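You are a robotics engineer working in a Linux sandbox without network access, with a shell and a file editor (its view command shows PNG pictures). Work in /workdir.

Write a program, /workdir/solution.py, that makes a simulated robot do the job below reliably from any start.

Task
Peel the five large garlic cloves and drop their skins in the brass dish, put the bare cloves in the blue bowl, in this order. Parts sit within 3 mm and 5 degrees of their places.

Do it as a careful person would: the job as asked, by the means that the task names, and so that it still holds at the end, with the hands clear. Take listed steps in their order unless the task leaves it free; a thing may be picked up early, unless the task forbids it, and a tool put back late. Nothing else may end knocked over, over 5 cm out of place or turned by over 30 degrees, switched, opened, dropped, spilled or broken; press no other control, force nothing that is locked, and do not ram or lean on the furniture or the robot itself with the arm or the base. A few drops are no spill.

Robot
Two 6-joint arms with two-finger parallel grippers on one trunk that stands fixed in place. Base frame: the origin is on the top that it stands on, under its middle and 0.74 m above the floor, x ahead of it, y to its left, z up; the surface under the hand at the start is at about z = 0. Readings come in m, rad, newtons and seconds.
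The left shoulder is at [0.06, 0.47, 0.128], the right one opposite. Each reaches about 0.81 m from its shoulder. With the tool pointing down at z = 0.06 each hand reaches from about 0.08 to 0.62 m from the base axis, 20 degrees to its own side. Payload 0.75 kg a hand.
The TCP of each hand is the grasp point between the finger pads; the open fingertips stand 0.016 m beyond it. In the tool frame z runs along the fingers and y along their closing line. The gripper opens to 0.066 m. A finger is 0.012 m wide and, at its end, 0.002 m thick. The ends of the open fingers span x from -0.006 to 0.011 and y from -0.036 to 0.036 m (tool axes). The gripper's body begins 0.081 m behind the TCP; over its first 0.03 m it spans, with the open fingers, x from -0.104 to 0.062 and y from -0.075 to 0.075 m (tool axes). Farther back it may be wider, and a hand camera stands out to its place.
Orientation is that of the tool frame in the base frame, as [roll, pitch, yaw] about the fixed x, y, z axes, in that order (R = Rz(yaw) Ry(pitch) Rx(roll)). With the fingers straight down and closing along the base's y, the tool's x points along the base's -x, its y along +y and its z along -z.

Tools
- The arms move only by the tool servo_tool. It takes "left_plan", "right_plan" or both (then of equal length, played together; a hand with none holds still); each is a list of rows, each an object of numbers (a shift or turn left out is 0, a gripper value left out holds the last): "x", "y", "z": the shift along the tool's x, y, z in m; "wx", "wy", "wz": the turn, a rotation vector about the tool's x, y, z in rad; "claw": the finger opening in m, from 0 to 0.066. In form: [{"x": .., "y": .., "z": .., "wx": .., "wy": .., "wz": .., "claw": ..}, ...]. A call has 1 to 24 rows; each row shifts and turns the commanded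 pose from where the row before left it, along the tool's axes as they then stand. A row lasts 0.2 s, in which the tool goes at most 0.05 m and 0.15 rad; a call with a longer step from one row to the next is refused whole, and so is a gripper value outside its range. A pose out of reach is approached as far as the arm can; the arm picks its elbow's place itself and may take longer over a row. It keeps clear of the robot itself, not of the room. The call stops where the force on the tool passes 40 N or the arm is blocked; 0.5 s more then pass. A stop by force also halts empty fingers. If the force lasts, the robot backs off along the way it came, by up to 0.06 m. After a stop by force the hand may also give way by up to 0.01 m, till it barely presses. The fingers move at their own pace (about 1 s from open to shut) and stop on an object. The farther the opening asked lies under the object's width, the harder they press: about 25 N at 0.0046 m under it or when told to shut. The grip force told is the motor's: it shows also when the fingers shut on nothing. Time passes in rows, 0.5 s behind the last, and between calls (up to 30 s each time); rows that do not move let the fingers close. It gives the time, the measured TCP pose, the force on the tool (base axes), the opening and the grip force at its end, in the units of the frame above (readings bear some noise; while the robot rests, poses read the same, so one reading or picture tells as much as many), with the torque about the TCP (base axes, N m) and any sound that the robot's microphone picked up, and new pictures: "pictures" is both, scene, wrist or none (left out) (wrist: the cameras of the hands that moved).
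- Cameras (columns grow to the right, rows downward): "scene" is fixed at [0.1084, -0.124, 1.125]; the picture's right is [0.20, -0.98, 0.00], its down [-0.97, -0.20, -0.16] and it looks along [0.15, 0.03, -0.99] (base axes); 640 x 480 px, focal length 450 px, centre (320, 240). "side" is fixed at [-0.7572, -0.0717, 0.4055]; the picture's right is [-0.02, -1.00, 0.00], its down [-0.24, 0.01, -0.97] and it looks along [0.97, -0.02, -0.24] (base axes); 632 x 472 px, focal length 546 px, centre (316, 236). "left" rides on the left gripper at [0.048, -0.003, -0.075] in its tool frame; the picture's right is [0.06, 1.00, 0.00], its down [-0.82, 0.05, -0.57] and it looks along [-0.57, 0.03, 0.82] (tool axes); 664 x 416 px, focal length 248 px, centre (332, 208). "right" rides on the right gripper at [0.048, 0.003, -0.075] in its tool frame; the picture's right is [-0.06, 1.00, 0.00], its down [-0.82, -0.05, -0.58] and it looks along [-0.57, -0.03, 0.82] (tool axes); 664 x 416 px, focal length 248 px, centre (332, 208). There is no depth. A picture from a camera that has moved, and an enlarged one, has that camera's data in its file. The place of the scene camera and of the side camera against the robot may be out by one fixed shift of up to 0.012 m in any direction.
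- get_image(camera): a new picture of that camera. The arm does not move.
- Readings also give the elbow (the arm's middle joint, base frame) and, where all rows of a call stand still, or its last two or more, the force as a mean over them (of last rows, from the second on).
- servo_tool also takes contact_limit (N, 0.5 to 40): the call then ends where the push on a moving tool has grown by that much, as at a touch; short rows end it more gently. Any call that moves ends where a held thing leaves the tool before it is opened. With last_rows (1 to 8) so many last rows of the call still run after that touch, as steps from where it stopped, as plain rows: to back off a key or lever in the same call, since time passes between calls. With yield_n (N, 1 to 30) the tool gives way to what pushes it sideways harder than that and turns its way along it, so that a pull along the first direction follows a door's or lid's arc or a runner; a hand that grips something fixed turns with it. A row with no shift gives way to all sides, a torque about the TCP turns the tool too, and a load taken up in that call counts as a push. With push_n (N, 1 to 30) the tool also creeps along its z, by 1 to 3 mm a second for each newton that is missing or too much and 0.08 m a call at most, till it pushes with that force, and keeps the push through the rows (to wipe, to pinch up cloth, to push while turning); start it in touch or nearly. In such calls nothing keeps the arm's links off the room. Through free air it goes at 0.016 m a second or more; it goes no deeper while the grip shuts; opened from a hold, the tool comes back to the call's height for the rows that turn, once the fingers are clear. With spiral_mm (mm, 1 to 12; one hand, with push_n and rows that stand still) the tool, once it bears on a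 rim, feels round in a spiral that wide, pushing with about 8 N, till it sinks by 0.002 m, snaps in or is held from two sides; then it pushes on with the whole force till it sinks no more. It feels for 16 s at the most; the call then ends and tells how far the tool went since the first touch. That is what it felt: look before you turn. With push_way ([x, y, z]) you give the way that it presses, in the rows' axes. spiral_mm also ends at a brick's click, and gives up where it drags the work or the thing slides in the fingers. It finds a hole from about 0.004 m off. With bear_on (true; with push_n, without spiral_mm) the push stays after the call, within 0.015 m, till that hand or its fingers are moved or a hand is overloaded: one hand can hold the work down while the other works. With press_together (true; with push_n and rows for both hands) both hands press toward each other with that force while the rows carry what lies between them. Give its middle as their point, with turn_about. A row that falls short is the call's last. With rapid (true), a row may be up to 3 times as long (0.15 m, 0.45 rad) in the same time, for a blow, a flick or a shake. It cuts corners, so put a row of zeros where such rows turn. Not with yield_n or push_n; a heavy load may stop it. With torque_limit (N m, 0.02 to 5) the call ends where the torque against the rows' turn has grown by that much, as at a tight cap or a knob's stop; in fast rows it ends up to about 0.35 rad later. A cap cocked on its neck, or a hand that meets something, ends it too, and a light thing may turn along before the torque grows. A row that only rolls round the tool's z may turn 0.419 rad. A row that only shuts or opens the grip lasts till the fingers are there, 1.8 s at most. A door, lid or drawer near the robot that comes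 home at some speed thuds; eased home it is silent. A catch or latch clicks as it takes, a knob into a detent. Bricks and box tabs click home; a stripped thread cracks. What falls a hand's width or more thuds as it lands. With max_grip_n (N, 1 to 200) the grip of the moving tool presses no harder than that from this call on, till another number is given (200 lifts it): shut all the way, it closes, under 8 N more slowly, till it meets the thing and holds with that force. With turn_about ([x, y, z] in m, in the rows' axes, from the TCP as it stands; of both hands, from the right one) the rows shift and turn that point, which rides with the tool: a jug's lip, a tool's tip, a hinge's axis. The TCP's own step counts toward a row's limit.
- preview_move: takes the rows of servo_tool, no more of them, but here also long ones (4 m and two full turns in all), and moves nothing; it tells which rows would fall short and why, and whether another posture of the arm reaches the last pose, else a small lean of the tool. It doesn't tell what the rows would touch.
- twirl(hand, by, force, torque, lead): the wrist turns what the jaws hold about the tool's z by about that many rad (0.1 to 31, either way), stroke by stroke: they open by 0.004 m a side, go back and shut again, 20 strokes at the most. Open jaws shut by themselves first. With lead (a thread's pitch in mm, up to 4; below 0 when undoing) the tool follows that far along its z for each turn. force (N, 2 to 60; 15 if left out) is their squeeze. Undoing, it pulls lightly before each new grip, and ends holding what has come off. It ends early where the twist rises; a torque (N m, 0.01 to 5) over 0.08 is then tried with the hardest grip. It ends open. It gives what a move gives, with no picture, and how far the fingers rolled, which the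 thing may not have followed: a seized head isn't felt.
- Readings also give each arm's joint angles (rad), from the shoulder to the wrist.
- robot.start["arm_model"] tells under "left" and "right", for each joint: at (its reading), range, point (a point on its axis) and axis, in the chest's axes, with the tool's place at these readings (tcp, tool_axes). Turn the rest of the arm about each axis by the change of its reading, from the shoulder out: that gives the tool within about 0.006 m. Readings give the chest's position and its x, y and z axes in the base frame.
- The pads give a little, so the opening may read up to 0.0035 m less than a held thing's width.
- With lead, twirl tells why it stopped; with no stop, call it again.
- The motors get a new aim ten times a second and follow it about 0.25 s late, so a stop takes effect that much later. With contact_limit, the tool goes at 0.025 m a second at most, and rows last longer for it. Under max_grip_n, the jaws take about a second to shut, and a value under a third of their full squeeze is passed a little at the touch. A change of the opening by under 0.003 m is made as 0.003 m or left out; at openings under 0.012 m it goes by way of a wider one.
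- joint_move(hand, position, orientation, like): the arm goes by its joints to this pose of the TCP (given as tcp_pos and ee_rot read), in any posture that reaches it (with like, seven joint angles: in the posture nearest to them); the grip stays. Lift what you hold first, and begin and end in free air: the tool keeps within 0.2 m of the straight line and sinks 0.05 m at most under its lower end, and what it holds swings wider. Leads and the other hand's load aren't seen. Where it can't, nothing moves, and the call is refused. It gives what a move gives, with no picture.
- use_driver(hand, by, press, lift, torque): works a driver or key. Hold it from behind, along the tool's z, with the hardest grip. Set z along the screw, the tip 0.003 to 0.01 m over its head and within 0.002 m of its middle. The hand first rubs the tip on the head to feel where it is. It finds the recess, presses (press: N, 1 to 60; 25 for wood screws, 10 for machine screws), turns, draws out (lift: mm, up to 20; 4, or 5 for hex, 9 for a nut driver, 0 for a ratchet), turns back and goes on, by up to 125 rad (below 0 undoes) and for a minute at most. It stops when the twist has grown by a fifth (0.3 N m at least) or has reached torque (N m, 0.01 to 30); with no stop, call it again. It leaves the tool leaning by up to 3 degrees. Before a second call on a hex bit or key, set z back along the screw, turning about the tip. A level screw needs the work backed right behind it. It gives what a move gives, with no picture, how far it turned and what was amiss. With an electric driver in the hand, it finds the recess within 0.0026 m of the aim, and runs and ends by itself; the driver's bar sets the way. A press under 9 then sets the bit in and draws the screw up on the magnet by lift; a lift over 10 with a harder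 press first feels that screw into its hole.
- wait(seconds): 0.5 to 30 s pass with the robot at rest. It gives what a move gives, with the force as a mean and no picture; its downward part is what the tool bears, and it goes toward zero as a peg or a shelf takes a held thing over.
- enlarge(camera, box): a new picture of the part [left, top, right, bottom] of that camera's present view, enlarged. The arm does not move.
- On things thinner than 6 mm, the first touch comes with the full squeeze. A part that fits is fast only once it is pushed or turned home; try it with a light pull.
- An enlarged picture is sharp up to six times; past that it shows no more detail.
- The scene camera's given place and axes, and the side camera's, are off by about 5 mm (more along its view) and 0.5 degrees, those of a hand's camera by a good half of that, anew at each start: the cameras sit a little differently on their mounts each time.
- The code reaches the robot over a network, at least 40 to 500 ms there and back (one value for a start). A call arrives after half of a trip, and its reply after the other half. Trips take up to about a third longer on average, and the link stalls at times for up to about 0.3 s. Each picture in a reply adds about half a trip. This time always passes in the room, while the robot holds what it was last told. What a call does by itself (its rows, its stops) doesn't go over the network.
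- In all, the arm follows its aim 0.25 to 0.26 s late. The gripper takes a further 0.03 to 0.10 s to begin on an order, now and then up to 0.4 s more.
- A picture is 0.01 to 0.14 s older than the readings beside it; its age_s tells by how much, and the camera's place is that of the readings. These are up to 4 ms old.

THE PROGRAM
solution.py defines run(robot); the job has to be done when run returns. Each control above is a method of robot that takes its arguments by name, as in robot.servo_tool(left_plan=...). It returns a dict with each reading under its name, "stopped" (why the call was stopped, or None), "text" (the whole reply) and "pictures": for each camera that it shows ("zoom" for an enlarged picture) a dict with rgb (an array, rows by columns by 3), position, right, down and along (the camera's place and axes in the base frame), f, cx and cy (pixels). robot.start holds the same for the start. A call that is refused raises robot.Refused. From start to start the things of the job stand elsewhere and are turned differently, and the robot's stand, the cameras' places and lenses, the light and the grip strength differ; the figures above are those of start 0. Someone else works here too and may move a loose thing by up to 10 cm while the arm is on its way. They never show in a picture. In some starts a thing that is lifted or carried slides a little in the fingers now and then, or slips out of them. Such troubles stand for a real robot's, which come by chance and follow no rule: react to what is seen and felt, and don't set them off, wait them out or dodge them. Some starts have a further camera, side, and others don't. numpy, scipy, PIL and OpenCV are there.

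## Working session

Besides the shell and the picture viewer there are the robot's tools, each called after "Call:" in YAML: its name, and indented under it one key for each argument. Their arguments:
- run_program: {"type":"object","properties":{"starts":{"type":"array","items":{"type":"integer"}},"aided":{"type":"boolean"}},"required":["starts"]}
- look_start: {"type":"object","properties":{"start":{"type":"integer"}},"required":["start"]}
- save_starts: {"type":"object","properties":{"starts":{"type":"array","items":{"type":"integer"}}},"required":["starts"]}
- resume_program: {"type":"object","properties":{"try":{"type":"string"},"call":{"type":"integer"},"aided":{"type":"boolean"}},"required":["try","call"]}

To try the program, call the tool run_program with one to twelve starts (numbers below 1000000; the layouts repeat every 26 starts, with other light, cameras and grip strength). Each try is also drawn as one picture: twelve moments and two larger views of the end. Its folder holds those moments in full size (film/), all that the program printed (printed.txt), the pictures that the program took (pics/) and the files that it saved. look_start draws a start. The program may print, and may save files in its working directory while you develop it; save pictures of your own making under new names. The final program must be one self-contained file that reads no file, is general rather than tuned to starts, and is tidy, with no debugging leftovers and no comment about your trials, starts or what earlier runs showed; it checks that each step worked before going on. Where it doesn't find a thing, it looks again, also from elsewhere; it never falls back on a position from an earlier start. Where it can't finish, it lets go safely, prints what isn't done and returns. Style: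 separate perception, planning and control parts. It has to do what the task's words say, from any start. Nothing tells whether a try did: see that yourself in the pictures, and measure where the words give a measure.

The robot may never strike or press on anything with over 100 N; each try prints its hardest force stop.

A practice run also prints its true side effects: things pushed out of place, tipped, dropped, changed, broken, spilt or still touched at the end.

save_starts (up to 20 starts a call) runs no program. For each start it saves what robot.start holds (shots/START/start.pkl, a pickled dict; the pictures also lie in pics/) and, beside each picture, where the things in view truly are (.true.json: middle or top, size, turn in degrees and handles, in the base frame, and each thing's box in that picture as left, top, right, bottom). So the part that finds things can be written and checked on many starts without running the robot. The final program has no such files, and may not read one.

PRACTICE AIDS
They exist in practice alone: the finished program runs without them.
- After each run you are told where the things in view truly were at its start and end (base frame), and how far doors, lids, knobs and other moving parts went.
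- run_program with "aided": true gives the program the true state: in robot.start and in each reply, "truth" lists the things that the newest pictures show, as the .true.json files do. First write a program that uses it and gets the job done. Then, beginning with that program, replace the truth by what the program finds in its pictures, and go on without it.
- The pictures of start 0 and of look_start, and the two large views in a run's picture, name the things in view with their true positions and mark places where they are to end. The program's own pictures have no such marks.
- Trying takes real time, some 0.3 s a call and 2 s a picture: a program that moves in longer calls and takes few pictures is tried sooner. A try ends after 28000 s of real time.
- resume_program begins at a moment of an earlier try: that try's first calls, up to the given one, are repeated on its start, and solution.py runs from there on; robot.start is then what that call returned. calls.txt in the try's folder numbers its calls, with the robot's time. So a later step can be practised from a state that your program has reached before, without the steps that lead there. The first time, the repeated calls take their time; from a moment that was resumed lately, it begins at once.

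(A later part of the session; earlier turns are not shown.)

```bash
cd /workdir && cat src/e_arm.py dev.py exp.py
```

```text
# ======================================================================================
# Control
# ======================================================================================

class Kinematics:
    """The arm's joints, from the model that the robot gives."""

    def __init__(self, start, hand):
        model = start["arm_model"][hand]
        self.moving = [k for k, (low, high) in enumerate(model["range"]) if high > low]
        chest = Pose(np.array(start["chest position"]), np.array(start["chest axes"], float).T)
        self.zero = np.array(model["at"])[self.moving]
        self.range = np.array(model["range"])[self.moving]
        self.points = chest.place(model["point"])[self.moving]
        self.axes = np.array([unit(chest.R @ model["axis"][k]) for k in self.moving])
        self.tool = chest @ Pose(np.array(model["tcp"]), Rotation.from_matrix(np.array(model["tool_axes"]).T).as_matrix())

    def forward(self, joints):
        """The tool's pose and its Jacobian."""
        link, points, axes = Pose(np.zeros(3), np.eye(3)), [], []
        for R, point, axis in zip(turn(self.axes * (joints - self.zero)[:, None]), self.points, self.axes):
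            points.append(link.place(point))
            axes.append(link.R @ axis)
            link = link @ Pose(point - R @ point, R)
        tool = link @ self.tool
        return tool, np.hstack([np.cross(axes, tool.p - np.array(points)), axes]).T

    def follow(self, joints, poses):
        """The joints at the end of a path, heedless of their limits; None if it leads out of reach."""
        for pose in poses:
            for _ in range(15):
                tool, jacobian = self.forward(joints)
                error = np.r_[pose.p - tool.p, turn_of(pose.R @ tool.R.T)]
                if np.linalg.norm(error) < 5e-4:
                    break
                joints = joints + jacobian.T @ np.linalg.solve(jacobian @ jacobian.T + 1e-5 * np.eye(6), error)
            else:
                return None
        return joints

    def excess(self, joints, margin=0.05):
        """How far each joint is beyond its limits."""
        return joints - np.clip(joints, self.range[:, 0] + margin, self.range[:, 1] - margin)

    def overroll(self, joints):
        """How far the tool is rolled about its z beyond what the last joint allows."""
        return np.sign(self.axes[-1] @ self.tool.R[:, 2]) * self.excess(joints)[-1]


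def rolled(pose, angle):
    return Pose(pose.p, pose.R @ turn([0, 0, angle]))


def path_between(a, b, step=0.04, more_roll=0.0):
    """Poses on the straight way from a to b, one for each row, with some more roll about the tool's z."""
    axis = np.cross(a.R[:, 2], b.R[:, 2])
    swing = axis * np.arctan2(np.linalg.norm(axis), a.R[:, 2] @ b.R[:, 2]) / (np.linalg.norm(axis) + 1e-12)
    roll = turn_of((turn(swing) @ a.R).T @ b.R)[2] + more_roll
    count = int(np.ceil(max(np.linalg.norm(b.p - a.p) / step, np.hypot(np.linalg.norm(swing), roll) / 0.14, 1e-3)))
    return [rolled(Pose(a.p + t * (b.p - a.p), turn(t * swing) @ a.R), t * roll) for t in np.arange(1, count + 1) / count]


class Arm:
    """One arm with its gripper and camera. It keeps track of the pose that it has commanded."""

    def __init__(self, robot, hand):
        self.robot, self.hand = robot, hand
        self.kinematics = Kinematics(robot.start, hand)
        self.reading = robot.start
        self.command = self.pose
        first = View.of(robot.start["pictures"][hand])
        self.lens = replace(first, pose=self.pose.inverse() @ first.pose)
        self.tint = counter_tint(first)

    @property
    def pose(self):
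        return Pose(np.array(self.reading[self.hand + "_tcp_pos"], float),
                    Rotation.from_euler("xyz", self.reading[self.hand + "_ee_rot"]).as_matrix())

    @property
    def gap(self):
        return self.reading[self.hand + "_finger_gap"]

    @property
    def joints(self):
        return np.array(self.reading[self.hand + "_joint angles"])[self.kinematics.moving]

    def play(self, poses, claw=None, rest=0, **options):
        """Sends the poses as rows. Tells whether all of them ran."""
        rows, last = [], self.command
        for pose in list(poses) + [None] * rest:
            step = last.inverse() @ (pose or last)
            rows.append(dict(zip(("x", "y", "z", "wx", "wy", "wz"), map(float, np.r_[step.p, turn_of(step.R)]))))
            last = pose or last
        if claw is not None:
            rows[0]["claw"] = float(claw)
        for first in range(0, len(rows), 24):
            self.reading = self.robot.servo_tool(**{self.hand + "_plan": rows[first:first + 24]}, **options)
            if self.reading["stopped"]:
                self.command = self.pose
                return False
        lag = self.pose.inverse() @ last
        followed = np.linalg.norm(lag.p) < 0.03 and np.linalg.norm(turn_of(lag.R)) < 0.12
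        self.command = last if followed else self.pose
        return followed

    def route(self, target, step=0.04, spin=True):
        """The path to a pose, rolling the way round that the wrist allows, and no farther than it allows."""
        options = []
        for more in (0, 2 * np.pi, -2 * np.pi) if spin else (0,):
            joints = self.kinematics.follow(self.joints, path_between(self.command, target, 0.08, more))
            if joints is not None and np.abs(self.kinematics.excess(joints)[:-1]).max() < 0.03:
                options.append((self.kinematics.overroll(joints), more))
                if abs(options[-1][0]) < 0.06:
                    break
        if not options:
            raise Trouble(f"a pose is out of the {self.hand} arm's reach")
        over, more = min(options, key=lambda option: abs(option[0]))
        return path_between(self.command, target, step, more - over)

    def move(self, target, step=0.04, **options):
        return self.play(self.route(target, step), **options)

    def allowed(self, target):
        """A near pose with its roll cut to what the wrist can do from here."""
        joints = self.kinematics.follow(self.joints, [target])
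        return target if joints is None else rolled(target, -self.kinematics.overroll(joints))

    def nudge(self, target):
        """Shifts the command by what the reading lacks to the target."""
        now = self.pose
        aim = Pose(self.command.p + target.p - now.p, target.R @ now.R.T @ self.command.R)
        return self.play(self.route(aim, step=0.012, spin=False))

    def settle(self, target, within=0.0006, tries=7):
        """Brings the reading onto the target, against the joints' sag and friction."""
        target = self.allowed(target)
        for _ in range(tries):
            if np.linalg.norm(target.p - self.pose.p) < within and np.linalg.norm(turn_of(target.R @ self.pose.R.T)) < 0.03:
                return True
            if np.linalg.norm(self.command.p - self.pose.p) > 0.016 or not self.nudge(target):
                return False
        return np.linalg.norm(target.p - self.pose.p) < 3 * within

    def grip(self, opening, **options):
        self.play([], claw=opening, rest=3, **options)
        return self.gap

    def look(self, points=None, margin=12):
        """A picture of the hand's camera in the base frame, enlarged around the points if given."""
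        whole = replace(self.lens, pose=self.pose @ self.lens.pose)
        if points is None:
            picture = self.robot.get_image(camera=self.hand)["pictures"][self.hand]
        else:
            picture = self.robot.enlarge(camera=self.hand, box=box_around(whole, points, margin))["pictures"]["zoom"]
        return replace(View.of(picture), pose=whole.pose)

    def calibrate(self):
        """Finds where the camera truly sits on the hand. Tells whether the fingertips were made out."""
        view = self.look(self.pose.place(fingertip_edges(self.gap)[0]), margin=28)
        mount, found = fit_mount(replace(view, pose=self.lens.pose), self.gap)
        if found:
            self.lens = replace(self.lens, pose=mount)
        return found


def box_around(view, points, margin):
    """A box of the picture's proportions around the points, inside the picture."""
    pixels = np.clip(view.project(points), 0, view.size)
    low, high = pixels.min(0) - margin, pixels.max(0) + margin
    size = view.size * np.clip(np.max((high - low) / view.size), 1 / 6, 0.98)
    corner = np.clip((low + high - size) / 2, 0, view.size - size)
    return [int(round(v)) for v in np.r_[corner, corner + size]]



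# ---- development harness ----
import pickle as _pk
LOG=[]
np.set_printoptions(precision=4,suppress=True,linewidth=160)
def mm(v): return np.round(np.asarray(v)*1e3,1).tolist()
def deg(v): return np.round(np.degrees(v),1).tolist()
_N=[0]
def snap(view,tag,shape=None,pose=None,edge=None):
    im=np.ascontiguousarray(view.rgb.copy())
    if shape is not None:
        for part in shape: cv2.polylines(im,[cv2.convexHull(((view.project(pose.place(part))-.5)*16).astype(np.int32))],True,(0,255,255),1,cv2.LINE_AA,4)
    if edge is not None:
        for q in edge: cv2.circle(im,(int(q[0]),int(q[1])),1,(255,0,0),-1)
    _N[0]+=1
    cv2.imwrite(f'dbg_{_N[0]:03d}_{tag}.jpg',im[...,::-1])
def show(a,tag=''):
    r=a.reading;h=a.hand
    print(f"{tag} {h} t={r['time']} p={mm(a.pose.p)} lag={mm(a.pose.p-a.command.p)} F={r[h+'_force']} gap={r[h+'_finger_gap']} grip={r[h+'_grip_force']} q={np.round(a.joints,2).tolist()} {r['stopped'] or ''}")
def lying(az): 
    x=heading(az); return np.column_stack([x,np.cross(UP,x),UP])@turn([0,LYING_DROOP,0])
def see(arm,exp,tag,kind='whole',td=(0.12,0.1,0.3),dd=0.012,margin=25):
    shape=SHAPES[kind]; pts=exp.place(np.vstack(shape))
    v=arm.look(pts,margin); LOG.append((tag,v.rgb,v.pose.p,v.pose.R,v.f,v.centre,arm.tint,exp.p,exp.R,arm.pose.p,arm.pose.R)); _pk.dump(LOG,open('log.pkl','wb')); c=Colours(v,arm.tint)
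    m=ndimage.binary_fill_holes(morph(c.skin|c.flesh,cv2.MORPH_CLOSE,5)); m=morph(m,cv2.MORPH_OPEN,3)
    lab,n=ndimage.label(m); u=v.project(exp.place([0.02,0,0])); best=None
    for i in range(1,n+1):
        k=lab==i
        if k.sum()<800: continue
        cen=np.array(ndimage.center_of_mass(k)[::-1]); d=np.linalg.norm(cen-u)
        if best is None or d<best[0]: best=(d,k,cen)
    if best is None: snap(v,tag); print(tag,'none'); return None
    _,k,cen=best; mid=exp.place([0.018,0,0])
    guess=exp.shifted(v.pose.p+v.rays(cen)*v.depth(mid)-mid)
    e,db=outline_points(v,k,c.dark)
    pose,mis=fit_shape(v,e,db,shape,guess,exp,np.array(td),dd)
    snap(v,tag,shape,pose,e); rel=arm.pose.inverse()@pose
    print(tag,'misfit',mm(mis),'moved',mm(pose.place([.02,0,0])-exp.place([.02,0,0])),deg(turn_of(exp.R.T@pose.R)),'in tool: s8',mm(rel.place([.008,0,0])),'tail',mm(rel.place([.044,0,0])),'axis',rel.R[:,0].round(2))
    return pose
def side(robot,p,tag,k=0.06):
    for cam in ('side',):
        if cam in robot.start['pictures']:
            v=View.of(robot.start['pictures'][cam]); r=robot.enlarge(camera=cam,box=box_around(v,p+k*np.array([[1,1,1],[-1,-1,-1],[1,-1,0],[-1,1,0]]),0)); snap(View.of(r['pictures']['zoom']),tag+cam)
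            print('  truth',[(t['name'][6:12],mm(t['centre']),t['tilt']) for t in r.get('truth',[]) if 'clove' in t['name'] and apart(t['centre'],p)<0.1 and t['centre'][2]>0.02])
GRIP=12; EDGE=0.0115
def run(robot):
    L=Arm(robot,'left'); R=Arm(robot,'right')
    for a in (L,R):
        p=a.lens.pose.p; print(a.calibrate(),mm(a.lens.pose.p-p),a.tint)
    t=[t for t in robot.start['truth'] if t['name']=='large garlic clove'][2]
    az=np.radians(t['yaw']-90); c=Pose(np.array(t['centre'])+[0,0,0.0035]-0.0175*heading(az),lying(az))
    def grasp(c,h):
        az=azimuth_of(c.R[:,0]); Rt=tool_axes(az)
        return Pose(c.place([EDGE,0,0])-Rt@[0.0102,0,0.009]+[0,0,h],Rt)
    L.move(grasp(c,0.07),claw=0.034); show(L)
    c=see(L,c,'hover',margin=35)
    L.settle(grasp(c,0.025),0.002); c=see(L,replace(c,R=lying(azimuth_of(c.R[:,0]))),'pre')
    L.settle(grasp(c,0.004),0.001); 
    for k in range(3):
        c=see(L,replace(c,R=lying(azimuth_of(c.R[:,0]))),'at',margin=10); e=grasp(c,0).p-L.pose.p; print(mm(e))
        if np.linalg.norm(e)<0.0008: break
        print(L.settle(grasp(c,0),0.0005)); show(L)
    side(robot,L.pose.p,'open',0.04)
    L.grip(0.0,max_grip_n=GRIP); show(L,'closed'); L.play([],rest=3); show(L,'closed')
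    c=see(L,c,'held',margin=10); rel=L.pose.inverse()@c
    L.move(L.command.shifted([0,0,0.12]),step=0.02); show(L)
    c=see(L,L.pose@rel,'lifted',margin=10); rel=L.pose.inverse()@c
    L.move(Pose(np.array([0.43,0.12,0.14]),tool_axes(-np.pi/2))); show(L)
    L.move(Pose(np.array([0.43,0.02,0.07]),tool_axes(-np.pi/2,np.radians(35)))); show(L)
    c=see(L,L.pose@rel,'station',margin=10); rel=L.pose.inverse()@c
    def pinch(c,back):
        Rt=tool_axes(azimuth_of(-c.R[:,0]),np.radians(35))
        return Pose(c.place([0.040,0,0])-Rt@[0.0055,0,TIP_Z+back],Rt)
    g=pinch(c,0.05)
    R.move(Pose(g.p+[0,-0.08,0.08],g.R),claw=0.025); show(R)
    R.move(g); show(R); side(robot,c.p,'near',0.12)
    c=see(R,c,'r_far',td=(.12,.1,.12),margin=45)
    R.settle(pinch(c,0.018),0.0015); c=see(R,c,'r_pre',td=(.12,.1,.12))
    for k in range(3):
        R.settle(pinch(c,0.0),0.0006); show(R); c=see(R,c,'r_at',td=(.12,.1,.12)); e=pinch(c,0).p-R.pose.p; print(mm(e))
        if np.linalg.norm(e)<0.001: break
    side(robot,c.place([.03,0,0]),'r_open',0.04)
    R.grip(0.0); show(R,'closed'); L.reading=R.reading; show(L)
    see(R,c,'r_closed'); see(L,L.pose@rel,'l_closed',margin=10)
    for k in range(10):
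        R.play(path_between(R.command,R.command.shifted(c.R[:,0]*0.005),step=0.003)); L.reading=R.reading; show(R,'pull'); show(L,'    ')
        if k%3==2: snap(L.look(L.pose.place([[0,0,0],[0.06,0,0.01]]),20),'pull')
    side(robot,c.place([.03,0,0]),'pulled',0.05); snap(R.look(R.pose.place([[0,0,0],[0.04,0,0.05]]),20),'pull')
```

```bash
cd /workdir && cat mont.py dl.py && ls shots/2 shots/2/pics runs runs/008_start2 | head -80 && cat shots/2/pics/000_scene.true.json | head -c 2500
```

```text
import sys
from PIL import Image, ImageDraw
def mont(files,out,cols=3,scale=1.0):
    ims=[Image.open(f).convert('RGB') for f in files]
    w=int(max(i.width for i in ims)*scale);h=int(max(i.height for i in ims)*scale)
    W=Image.new('RGB',(w*min(cols,len(ims)),h*((len(ims)+cols-1)//cols)))
    for k,(i,f) in enumerate(zip(ims,files)):
        i=i.resize((int(i.width*scale),int(i.height*scale)),Image.LANCZOS)
        ImageDraw.Draw(i).text((3,3),f.split('/')[-1],fill=(0,255,0))
        W.paste(i,(w*(k%cols),h*(k//cols)))
    W.save(out)
if __name__=='__main__':
    mont(sys.argv[3:],'w/a.png',int(sys.argv[1]),float(sys.argv[2]))
import pickle,glob,numpy as np
from PIL import Image, ImageDraw
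def zooms(pat,tag,cam=None):
    out=[]
    for f in sorted(glob.glob(f'runs/{pat}/log.pkl')):
        L=pickle.load(open(f,'rb'))
        for e in L:
            if e[0]=='zoom' and e[2]==tag and (cam is None or e[1]==cam):
                out.append((f.split('/')[1],e[1],e[4]['pictures']['zoom'],e[4],L[0][4]))
    return out
def sheet(ims,cols,scale=1.0,out='w/a.png',names=None):
    w=int(max(i.shape[1] for i in ims)*scale);h=int(max(i.shape[0] for i in ims)*scale)
    W=Image.new('RGB',(w*min(cols,len(ims)),h*((len(ims)+cols-1)//cols)))
    for k,a in enumerate(ims):
        i=Image.fromarray(np.ascontiguousarray(a).astype(np.uint8)).convert('RGB'); i=i.resize((int(i.width*scale),int(i.height*scale)),Image.LANCZOS)
        if names: ImageDraw.Draw(i).text((3,3),str(names[k]),fill=(0,255,0))
        W.paste(i,(w*(k%cols),h*(k//cols)))
    W.save(out)
runs:
003_start1
004_start0
005_start1
006_start15
006_start19
006_start2
006_start20
006_start23
006_start25
006_start3
006_start4
006_start5
006_start8
007_start2
008_start2

runs/008_start2:
calls.txt
dbg_001_hover.jpg
dbg_002_pre.jpg
dbg_003_at.jpg
dbg_004_at.jpg
dbg_005_openside.jpg
dbg_006_held.jpg
dbg_007_lifted.jpg
dbg_008_station.jpg
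dbg_009_nearside.jpg
dbg_010_r_far.jpg
dbg_011_r_pre.jpg
dbg_012_r_at.jpg
dbg_013_r_at.jpg
dbg_014_r_at.jpg
dbg_015_r_openside.jpg
dbg_016_r_closed.jpg
dbg_017_l_closed.jpg
dbg_018_pull.jpg
dbg_019_pull.jpg
dbg_020_pull.jpg
dbg_021_pulledside.jpg
dbg_022_pull.jpg
film
film.png
log.pkl
pics
printed.txt
solution.py

shots/2:
pics
start.pkl

shots/2/pics:
000_left.json
000_left.png
000_left.true.json
000_right.json
000_right.png
000_right.true.json
000_scene.json
000_scene.png
000_scene.true.json
000_side.json
000_side.png
000_side.true.json
{"time_s": 0.0, "things": [{"name": "large clove skin", "centre": [0.133, 0.187, 0.01], "size": [0.022, 0.019, 0.038], "yaw": -111.0, "tilt": 98, "foot_top_z": [-0.006, 0.027], "box": [119, 218, 137, 240]}, {"name": "large clove skin", "centre": [0.182, 0.124, 0.01], "size": [0.022, 0.019, 0.038], "yaw": -26.0, "tilt": 98, "foot_top_z": [-0.006, 0.027], "box": [154, 195, 176, 214]}, {"name": "large clove skin", "centre": [0.249, 0.152, 0.01], "size": [0.022, 0.019, 0.038], "yaw": 26.0, "tilt": 98, "foot_top_z": [-0.006, 0.027], "box": [142, 165, 168, 177]}, {"name": "large clove skin", "centre": [0.249, 0.23, 0.01], "size": [0.022, 0.019, 0.038], "yaw": 114.0, "tilt": 98, "foot_top_z": [-0.006, 0.027], "box": [109, 154, 121, 175]}, {"name": "large clove skin", "centre": [0.176, 0.25, 0.01], "size": [0.022, 0.019, 0.038], "yaw": -178.0, "tilt": 98, "foot_top_z": [-0.006, 0.027], "box": [84, 197, 106, 209]}, {"name": "large garlic clove", "centre": [0.148, 0.182, 0.012], "size": [0.02, 0.018, 0.036], "yaw": -111.0, "tilt": 99, "foot_top_z": [-0.003, 0.028], "box": [125, 211, 138, 220]}, {"name": "large garlic clove", "centre": [0.187, 0.139, 0.012], "size": [0.02, 0.018, 0.036], "yaw": -26.0, "tilt": 99, "foot_top_z": [-0.003, 0.028], "box":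 [148, 194, 156, 206]}, {"name": "large garlic clove", "centre": [0.241, 0.165, 0.012], "size": [0.02, 0.018, 0.036], "yaw": 26.0, "tilt": 99, "foot_top_z": [-0.003, 0.028], "box": [137, 167, 149, 178]}, {"name": "large garlic clove", "centre": [0.236, 0.222, 0.012], "size": [0.02, 0.018, 0.036], "yaw": 114.0, "tilt": 99, "foot_top_z": [-0.003, 0.028], "box": [110, 170, 122, 181]}, {"name": "large garlic clove", "centre": [0.177, 0.235, 0.012], "size": [0.02, 0.018, 0.036], "yaw": -178.0, "tilt": 99, "foot_top_z": [-0.003, 0.028], "box": [103, 197, 113, 208]}, {"name": "brass dish", "centre": [0.12, -0.24, 0.021], "size": [0.136, 0.133, 0.041], "yaw": -90.0, "tilt": 0, "foot_top_z": [0.0, 0.041], "box": [334, 221, 417, 303]}, {"name": "steel plate", "centre": [0.198, 0.189, 0.007], "size": [0.21, 0.207, 0.014], "yaw": -93.0, "tilt": 0, "foot_top_z": [0.0, 0.014], "box": [70, 136, 191, 254]}]}
```

View /workdir/start0/pics/000_scene.png

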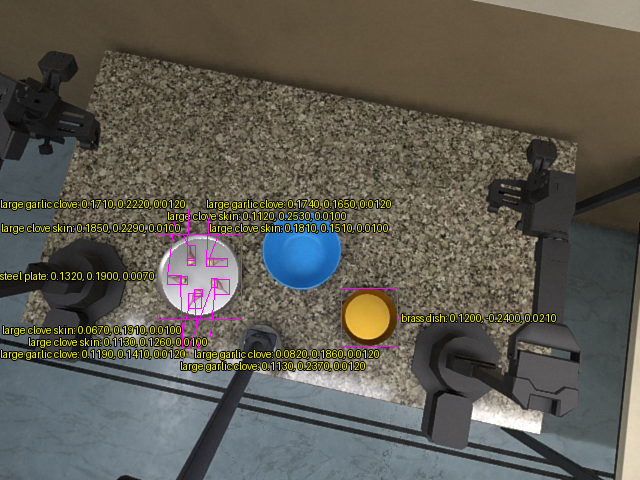

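```bash
cd /workdir && python mont.py 4 0.5 runs/008_start2/dbg_*.jpg && cat runs/008_start2/printed.txt | head -40 && cat runs/008_start2/calls.txt | head -70
```

```text
True [-0.6, 2.2, 2.8] [  0.1063   0.1548 105.9235]
True [4.7, -0.1, -1.8] [ 0.0796  0.1466 99.5027]
 left t=4.2 p=[234.3, 183.3, 92.3] lag=[0.5, 3.5, 0.1] F=[-2.3, 3.5, 1.1] gap=0.034 grip=0.0 q=[1.03, 0.03, 2.0, -0.0, 1.12, 3.0] 
hover misfit 0.2 moved [0.1, 5.0, 1.5] [-3.3, -0.3, 2.4] in tool: s8 [5.9, 0.2, 76.9] tail [41.1, -3.2, 83.5] axis [ 0.98 -0.09  0.18]
pre misfit 0.2 moved [1.7, -0.3, 0.7] [-2.0, -0.8, -0.1] in tool: s8 [9.3, -2.1, 31.7] tail [44.6, -5.1, 37.9] axis [ 0.98 -0.08  0.17]
at misfit 0.3 moved [0.7, -0.3, 0.3] [-2.1, -1.4, 0.0] in tool: s8 [8.4, -0.5, 11.6] tail [43.8, -3.4, 17.6] axis [ 0.98 -0.08  0.17]
[0.6, -1.5, -3.2]
True
 left t=16.0 p=[236.0, 184.1, 24.1] lag=[2.2, 3.4, 0.9] F=[-1.4, 3.3, 1.8] gap=0.034 grip=0.1 q=[1.02, 0.15, 2.11, -0.0, 0.88, 3.0] 
at misfit 0.3 moved [-0.1, -0.1, 0.2] [-1.6, -1.7, -0.1] in tool: s8 [6.7, 0.1, 8.6] tail [42.1, -2.9, 14.7] axis [ 0.98 -0.08  0.17]
[-0.6, -0.2, -0.2]
  truth []
closed left t=18.4 p=[235.4, 182.9, 23.8] lag=[1.6, 2.2, 0.6] F=[-0.6, 0.9, 1.7] gap=0.0173 grip=10.4 q=[1.02, 0.15, 2.11, -0.0, 0.87, 3.01] 
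closed left t=19.6 p=[235.4, 182.9, 23.8] lag=[1.6, 2.2, 0.6] F=[-0.7, 1.3, 1.3] gap=0.0173 grip=10.8 q=[1.02, 0.15, 2.11, -0.0, 0.87, 3.01] 
held misfit 0.2 moved [-1.0, -0.8, 0.1] [0.2, 0.5, 1.3] in tool: s8 [6.2, 0.6, 8.2] tail [41.4, -3.2, 14.7] axis [ 0.98 -0.11  0.18]
 left t=21.5 p=[232.8, 183.6, 131.6] lag=[-1.0, 2.9, -11.6] F=[0.2, -0.3, -4.7] gap=0.0173 grip=10.6 q=[1.03, -0.02, 1.92, -0.0, 1.26, 3.01] 
lifted misfit 0.6 moved [0.2, -0.1, 0.2] [-0.4, 0.8, -0.3] in tool: s8 [6.3, 0.4, 7.8] tail [41.5, -3.2, 14.8] axis [ 0.98 -0.1   0.19]
 left t=23.4 p=[429.9, 120.5, 137.7] lag=[-0.1, 0.5, -2.3] F=[-9.3, 8.3, -2.7] gap=0.0173 grip=11.1 q=[0.76, 0.56, 1.05, -0.0, 1.53, 2.33] 
 left t=24.9 p=[431.5, 20.1, 71.5] lag=[1.5, 0.1, 1.5] F=[2.2, -0.9, 2.9] gap=0.0173 grip=10.9 q=[0.74, 0.61, 1.31, 0.58, 0.88, 2.0] 
station misfit 0.7 moved [-0.2, 0.0, 0.6] [-0.1, 1.7, 0.4] in tool: s8 [6.8, 0.7, 6.9] tail [41.6, -3.1, 15.0] axis [ 0.97 -0.1   0.22]
 right t=28.1 p=[433.1, -145.0, 205.9] lag=[-5.0, -4.1, -5.7] F=[-7.1, -3.2, -1.9] gap=0.0248 grip=0.0 q=[0.51, 0.29, 1.37, 0.57, 1.28, 1.86] 
 right t=29.2 p=[436.2, -66.3, 128.9] lag=[-1.9, -5.4, -2.7] F=[-6.7, -5.3, -0.7] gap=0.0248 grip=0.0 q=[0.65, 0.5, 1.31, 0.58, 1.08, 1.9] 
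  truth [('clove ', [432.0, -16.0, 77.0], 66), ('garlic', [430.0, -2.0, 70.0], 66)]
r_far misfit 0.5 moved [4.9, -0.9, 13.3] [-0.9, 1.5, -6.5] in tool: s8 [37.1, 9.3, 80.3] tail [16.2, 4.9, 51.3] axis [-0.58 -0.12 -0.8 ]
r_pre misfit 0.4 moved [-1.2, -0.2, -0.3] [1.4, -1.0, -0.1] in tool: s8 [24.5, -0.6, 59.7] tail [4.2, -0.8, 29.9] axis [-0.56 -0.01 -0.83]
 right t=40.3 p=[433.9, -35.6, 97.9] lag=[1.6, -3.7, -15.7] F=[2.0, 1.6, -3.8] gap=0.0248 grip=0.1 q=[0.71, 0.55, 1.34, 0.56, 0.92, 2.04] 
r_at misfit 0.3 moved [-0.3, -1.0, -1.9] [2.0, -0.4, -0.3] in tool: s8 [26.6, 0.7, 39.3] tail [6.5, 0.5, 9.5] axis [-0.56 -0.01 -0.83]
[0.4, 1.0, 3.9]
 right t=40.3 p=[433.9, -35.6, 97.9] lag=[1.6, -3.7, -15.7] F=[2.0, 1.6, -3.8] gap=0.0248 grip=0.1 q=[0.71, 0.55, 1.34, 0.56, 0.92, 2.04] 
r_at misfit 0.4 moved [0.1, 0.2, -0.1] [-1.0, 0.2, -0.0] in tool: s8 [26.7, 0.8, 39.4] tail [6.5, 0.5, 9.6] axis [-0.56 -0.01 -0.83]
[0.5, 1.1, 3.8]
 right t=40.3 p=[433.9, -35.6, 97.9] lag=[1.6, -3.7, -15.7] F=[2.0, 1.6, -3.8] gap=0.0248 grip=0.1 q=[0.71, 0.55, 1.34, 0.56, 0.92, 2.04] 
r_at misfit 0.4 moved [-0.0, 0.0, -0.0] [-0.4, 0.3, 0.1] in tool: s8 [26.8, 0.8, 39.4] tail [6.4, 0.5, 9.7] axis [-0.57 -0.01 -0.82]
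[0.5, 1.1, 3.7]
  truth [('clove ', [432.0, -16.0, 77.0], 66), ('garlic', [430.0, -2.0, 70.0], 66)]
closed right t=42.4 p=[433.4, -36.5, 97.7] lag=[1.1, -4.6, -15.9] F=[1.2, 1.3, 0.7] gap=0.0029 grip=28.0 q=[0.71, 0.55, 1.34, 0.56, 0.92, 2.04] 
 left t=42.4 p=[430.4, 18.8, 71.2] lag=[0.4, -1.2, 1.2] F=[-0.1, -0.7, 2.7] gap=0.0172 grip=10.1 q=[0.74, 0.61, 1.31, 0.58, 0.88, 2.0] 
r_closed misfit 0.5 moved [-0.9, -0.9, 0.5] [-1.5, -0.8, -0.7] in tool: s8 [27.1, 0.7, 38.8] tail [7.1, -0.1, 8.9] axis [-0.56 -0.02 -0.83]
l_closed misfit 0.7 moved [-0.0, -0.3, 0.0] [-0.1, 1.1, -0.7] in tool: s8 [7.1, 0.5, 6.9] tail [41.9, -2.8, 15.5] axis [ 0.97 -0.09  0.24]
pull right t=43.6 p=[431.7, -37.9, 98.5] lag=[-0.5, -1.3, -16.9] F=[11.4, 10.1, 0.3] gap=0.0029 grip=28.0 q=[0.71, 0.54, 1.34, 0.56, 0.92, 2.03] 
1 0.1 s enlarge
2 0.4 s enlarge
3 4.2 s servo_tool
4 4.2 s enlarge
5 5.7 s servo_tool
6 6.4 s servo_tool
7 7.2 s servo_tool
8 8.0 s servo_tool
9 8.7 s servo_tool
10 8.8 s enlarge
11 9.8 s servo_tool
12 10.6 s servo_tool
13 11.3 s servo_tool
14 12.1 s servo_tool
15 12.8 s servo_tool
16 13.6 s servo_tool
17 14.3 s servo_tool
18 14.4 s enlarge
19 15.3 s servo_tool
20 16.0 s servo_tool
21 16.1 s enlarge
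22 16.2 s enlarge
23 18.4 s servo_tool
24 19.6 s servo_tool
25 19.6 s enlarge
26 21.5 s servo_tool
27 21.5 s enlarge
28 23.4 s servo_tool
29 24.9 s servo_tool
30 25.0 s enlarge
31 28.1 s servo_tool
32 29.2 s servo_tool
33 29.3 s enlarge
34 29.3 s enlarge
35 30.6 s servo_tool
36 31.5 s servo_tool
37 32.2 s servo_tool
38 33.0 s servo_tool
39 33.9 s servo_tool
40 34.7 s servo_tool
41 34.7 s enlarge
42 35.8 s servo_tool
43 36.5 s servo_tool
44 37.3 s servo_tool
45 38.0 s servo_tool
46 38.8 s servo_tool
47 39.6 s servo_tool
48 40.3 s servo_tool
49 40.4 s enlarge
50 40.5 s enlarge
51 40.6 s enlarge
52 40.8 s enlarge
53 42.4 s servo_tool
54 42.4 s enlarge
55 42.6 s enlarge
56 43.6 s servo_tool
57 44.6 s servo_tool
58 45.6 s servo_tool
59 45.6 s enlarge
60 46.6 s servo_tool
61 47.5 s servo_tool
62 48.5 s servo_tool
63 48.5 s enlarge
64 49.5 s servo_tool
65 50.5 s servo_tool
66 51.5 s servo_tool
67 51.5 s enlarge
68 52.5 s servo_tool
69 52.5 s enlarge
70 52.6 s enlarge
```

View /workdir/w/a.png

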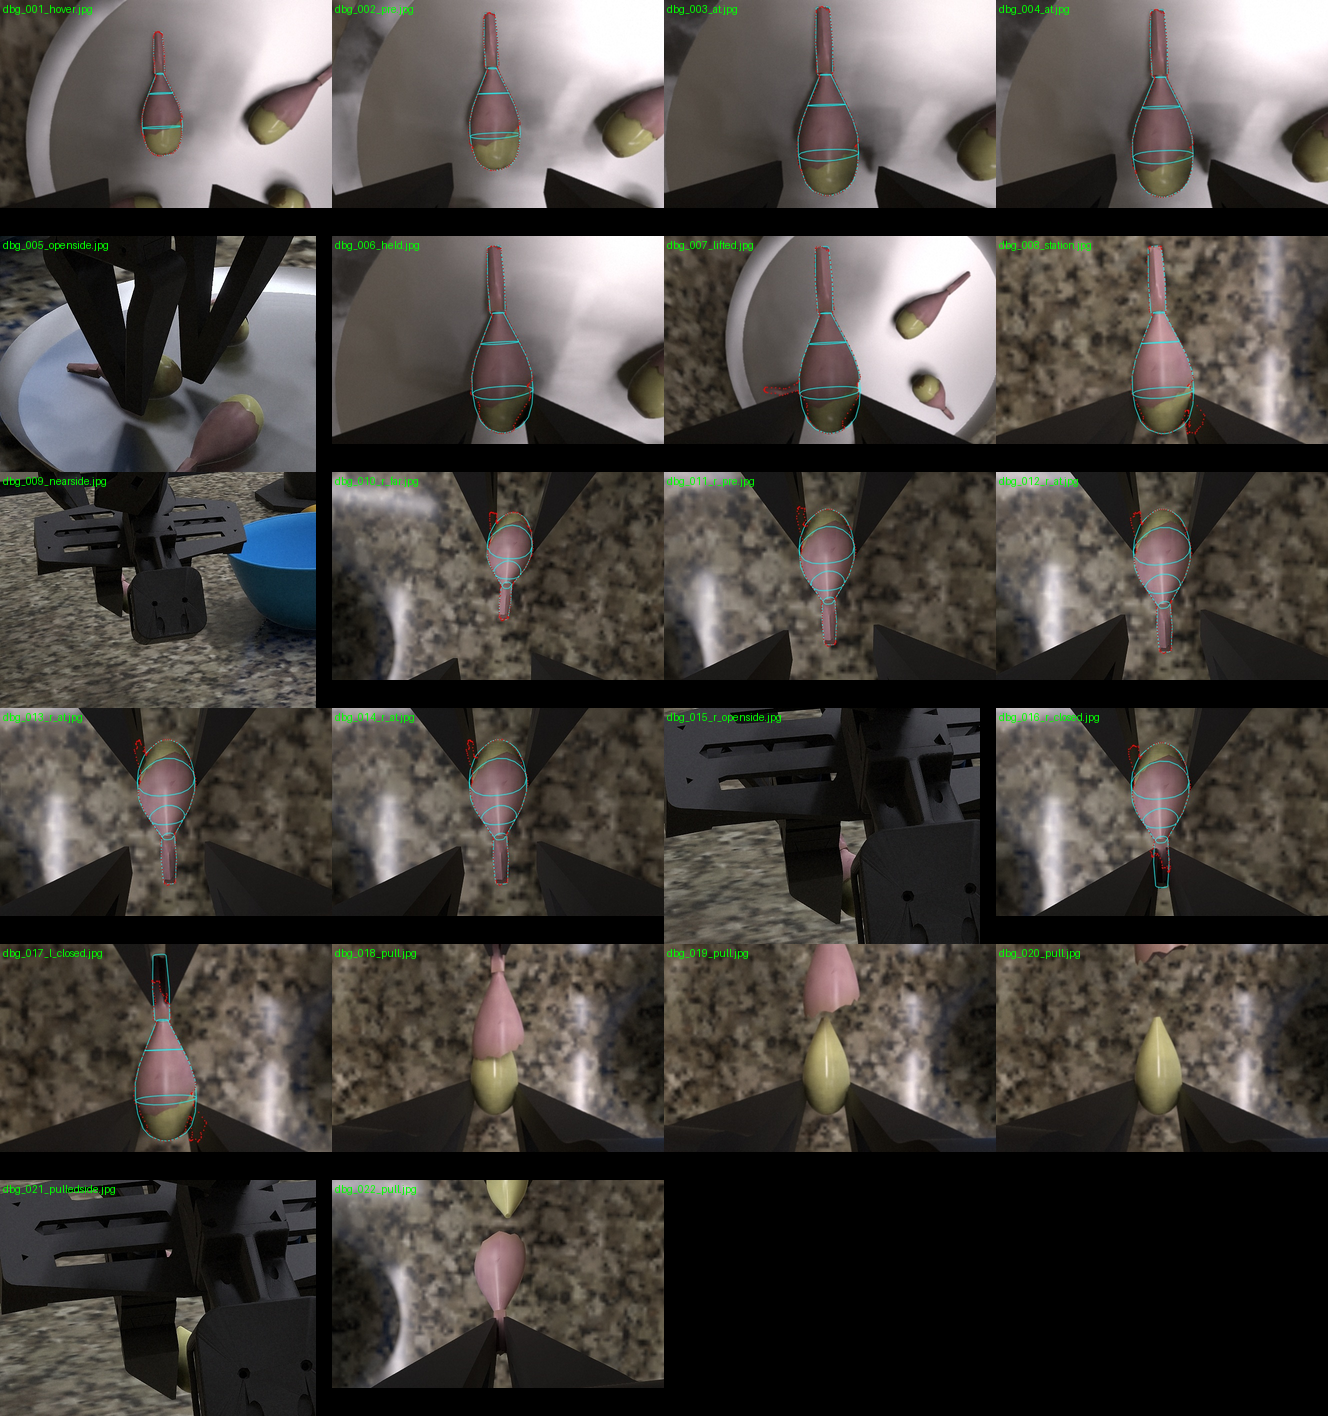

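```bash
cd /workdir && python - <<'E'
import pickle,json,glob,numpy as np
seen={}
for n in range(26):
    T={}
    for f in glob.glob(f'shots/{n}/pics/*.true.json'):
        for t in json.load(open(f))['things']:
            if 'clove' not in t['name']: T[t['name']]=t['centre'][:2]
    s=pickle.load(open(f'shots/{n}/start.pkl','rb'))
    print(n,T,np.round(s['pictures']['scene']['position'],2),s['pictures']['scene']['rgb'].shape[:2],round(s['pictures']['scene']['f']))
E
ls runs/007_start2/pics | head -50; cat runs/007_start2/printed.txt | tail -5 | cut -c1-600
```

```text
0 {'brass dish': [0.12, -0.24], 'steel plate': [0.132, 0.19]} [ 0.11 -0.12  1.12] (480, 640) 450
1 {'brass dish': [0.12, -0.24], 'steel plate': [0.086, 0.167]} [ 0.18 -0.25  1.09] (480, 640) 659
2 {'brass dish': [0.12, -0.24], 'steel plate': [0.198, 0.189]} [-0.07 -0.16  1.09] (480, 640) 650
3 {'steel plate': [0.231, 0.199], 'brass dish': [0.12, -0.24]} [ 0.05 -0.23  1.12] (480, 640) 490
4 {'steel plate': [0.212, 0.329], 'peeling bowl': [0.24, 0.1]} [0.02 0.13 1.09] (480, 640) 514
5 {'steel plate': [0.106, 0.193], 'brass dish': [0.12, -0.24]} [ 0.01 -0.15  1.12] (480, 640) 449
6 {'steel plate': [0.176, 0.252]} [-0.03  0.11  1.11] (480, 640) 471
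7 {'brass dish': [0.12, -0.24], 'steel plate': [0.115, 0.198]} [ 0.1  -0.13  1.12] (480, 640) 461
8 {'steel plate': [0.187, 0.192], 'brass dish': [0.12, -0.24], 'peeling bowl': [0.24, -0.05]} [-0.06 -0.18  1.06] (480, 640) 469
9 {'steel plate': [0.111, 0.199], 'brass dish': [0.12, -0.24]} [-0.19  0.01  1.04] (480, 640) 499
10 {'steel plate': [0.21, 0.19], 'brass dish': [0.12, -0.24]} [-0.    0.    1.15] (480, 640) 501
11 {'steel plate': [0.147, 0.183], 'brass dish': [0.12, -0.24]} [-0.1  -0.03  1.05] (480, 640) 515
12 {'steel plate': [0.211, 0.206], 'brass dish': [0.12, -0.24]} [-0.08  0.14  1.02] (480, 640) 524
13 {'brass dish': [0.12, -0.24], 'steel plate': [0.104, 0.188]} [-0.02 -0.04  1.12] (480, 640) 517
14 {'brass dish': [0.12, -0.24], 'steel plate': [0.182, 0.197]} [-0.01  0.05  1.13] (480, 640) 470
15 {'steel plate': [0.152, 0.242], 'brass dish': [0.12, -0.19], 'peeling bowl': [0.24, 0.0]} [ 0.33 -0.17  1.07] (480, 640) 650
16 {'brass dish': [0.12, -0.24], 'steel plate': [0.195, 0.176]} [ 0.08 -0.06  1.13] (480, 640) 507
17 {'steel plate': [0.202, 0.171], 'brass dish': [0.12, -0.24]} [ 0.05 -0.02  1.1 ] (480, 640) 532
18 {'steel plate': [0.187, 0.187], 'brass dish': [0.12, -0.24]} [-0.05  0.01  1.11] (480, 640) 497
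19 {'steel plate': [0.07, 0.26], 'peeling bowl': [0.24, 0.05]} [ 0.4  -0.09  1.07] (480, 640) 659
20 {'steel plate': [0.155, 0.177], 'brass dish': [0.12, -0.24]} [ 0.04 -0.4   1.03] (480, 640) 513
21 {'brass dish': [0.12, -0.24], 'steel plate': [0.092, 0.189]} [0.06 0.13 1.09] (480, 640) 499
22 {'steel plate': [0.183, 0.255], 'brass dish': [0.12, -0.19]} [ 0.17 -0.09  1.14] (480, 640) 468
23 {'steel plate': [0.187, 0.204], 'brass dish': [0.12, -0.24]} [0.4  0.26 1.05] (480, 640) 505
24 {'steel plate': [0.194, 0.196], 'brass dish': [0.12, -0.24]} [0.05 0.03 1.1 ] (480, 640) 471
25 {'steel plate': [0.06, 0.237]} [0.31 0.06 1.07] (480, 640) 659
000_left.json
000_left.png
000_right.json
000_right.png
000_scene.json
000_scene.png
000_side.json
000_side.png
001_zoom.json
001_zoom.png
002_zoom.json
002_zoom.png
004_zoom.json
004_zoom.png
013_zoom.json
013_zoom.png
022_zoom.json
022_zoom.png
031_zoom.json
031_zoom.png
040_zoom.json
040_zoom.png
049_zoom.json
049_zoom.png
053_zoom.json
053_zoom.png
057_zoom.json
057_zoom.png
064_zoom.json
064_zoom.png
068_zoom.json
068_zoom.png
069_zoom.json
069_zoom.png
078_zoom.json
078_zoom.png
084_zoom.json
084_zoom.png
093_zoom.json
093_zoom.png
102_zoom.json
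102_zoom.png
103_zoom.json
103_zoom.png
105_zoom.json
105_zoom.png
107_zoom.json
107_zoom.png
111_zoom.json
111_zoom.png
pull right t=102.2 p=[521.0, -18.9, 57.2] lag=[-454.9, -226.8, 180.8] F=[-12.4, -8.1, 9.6] gap=0.0 grip=21.8 q=[0.58, 1.18, 0.3, 0.66, 1.47, 1.58] 
     left t=102.2 p=[501.0, 85.3, 24.7] lag=[71.0, 65.3, -45.3] F=[7.1, -3.4, 0.0] gap=0.0166 grip=10.9 q=[0.46, 1.01, 0.82, 0.85, 1.44, -3.06] 
pull right t=103.2 p=[522.0, -20.4, 58.7] lag=[-456.7, -224.2, 182.2] F=[-23.3, -15.5, 11.3] gap=0.0 grip=22.5 q=[0.58, 1.18, 0.3, 0.66, 1.47, 1.57] 
     left t=103.2 p=[501.0, 85.3, 24.7] lag=[71.0, 65.3, -45.3] F=[6.4, -4.0, 0.0] gap=0.0166 grip=10.6 q=[0.46, 1.01, 0.82, 0.85, 1.44, -3.06] 
  truth []
```

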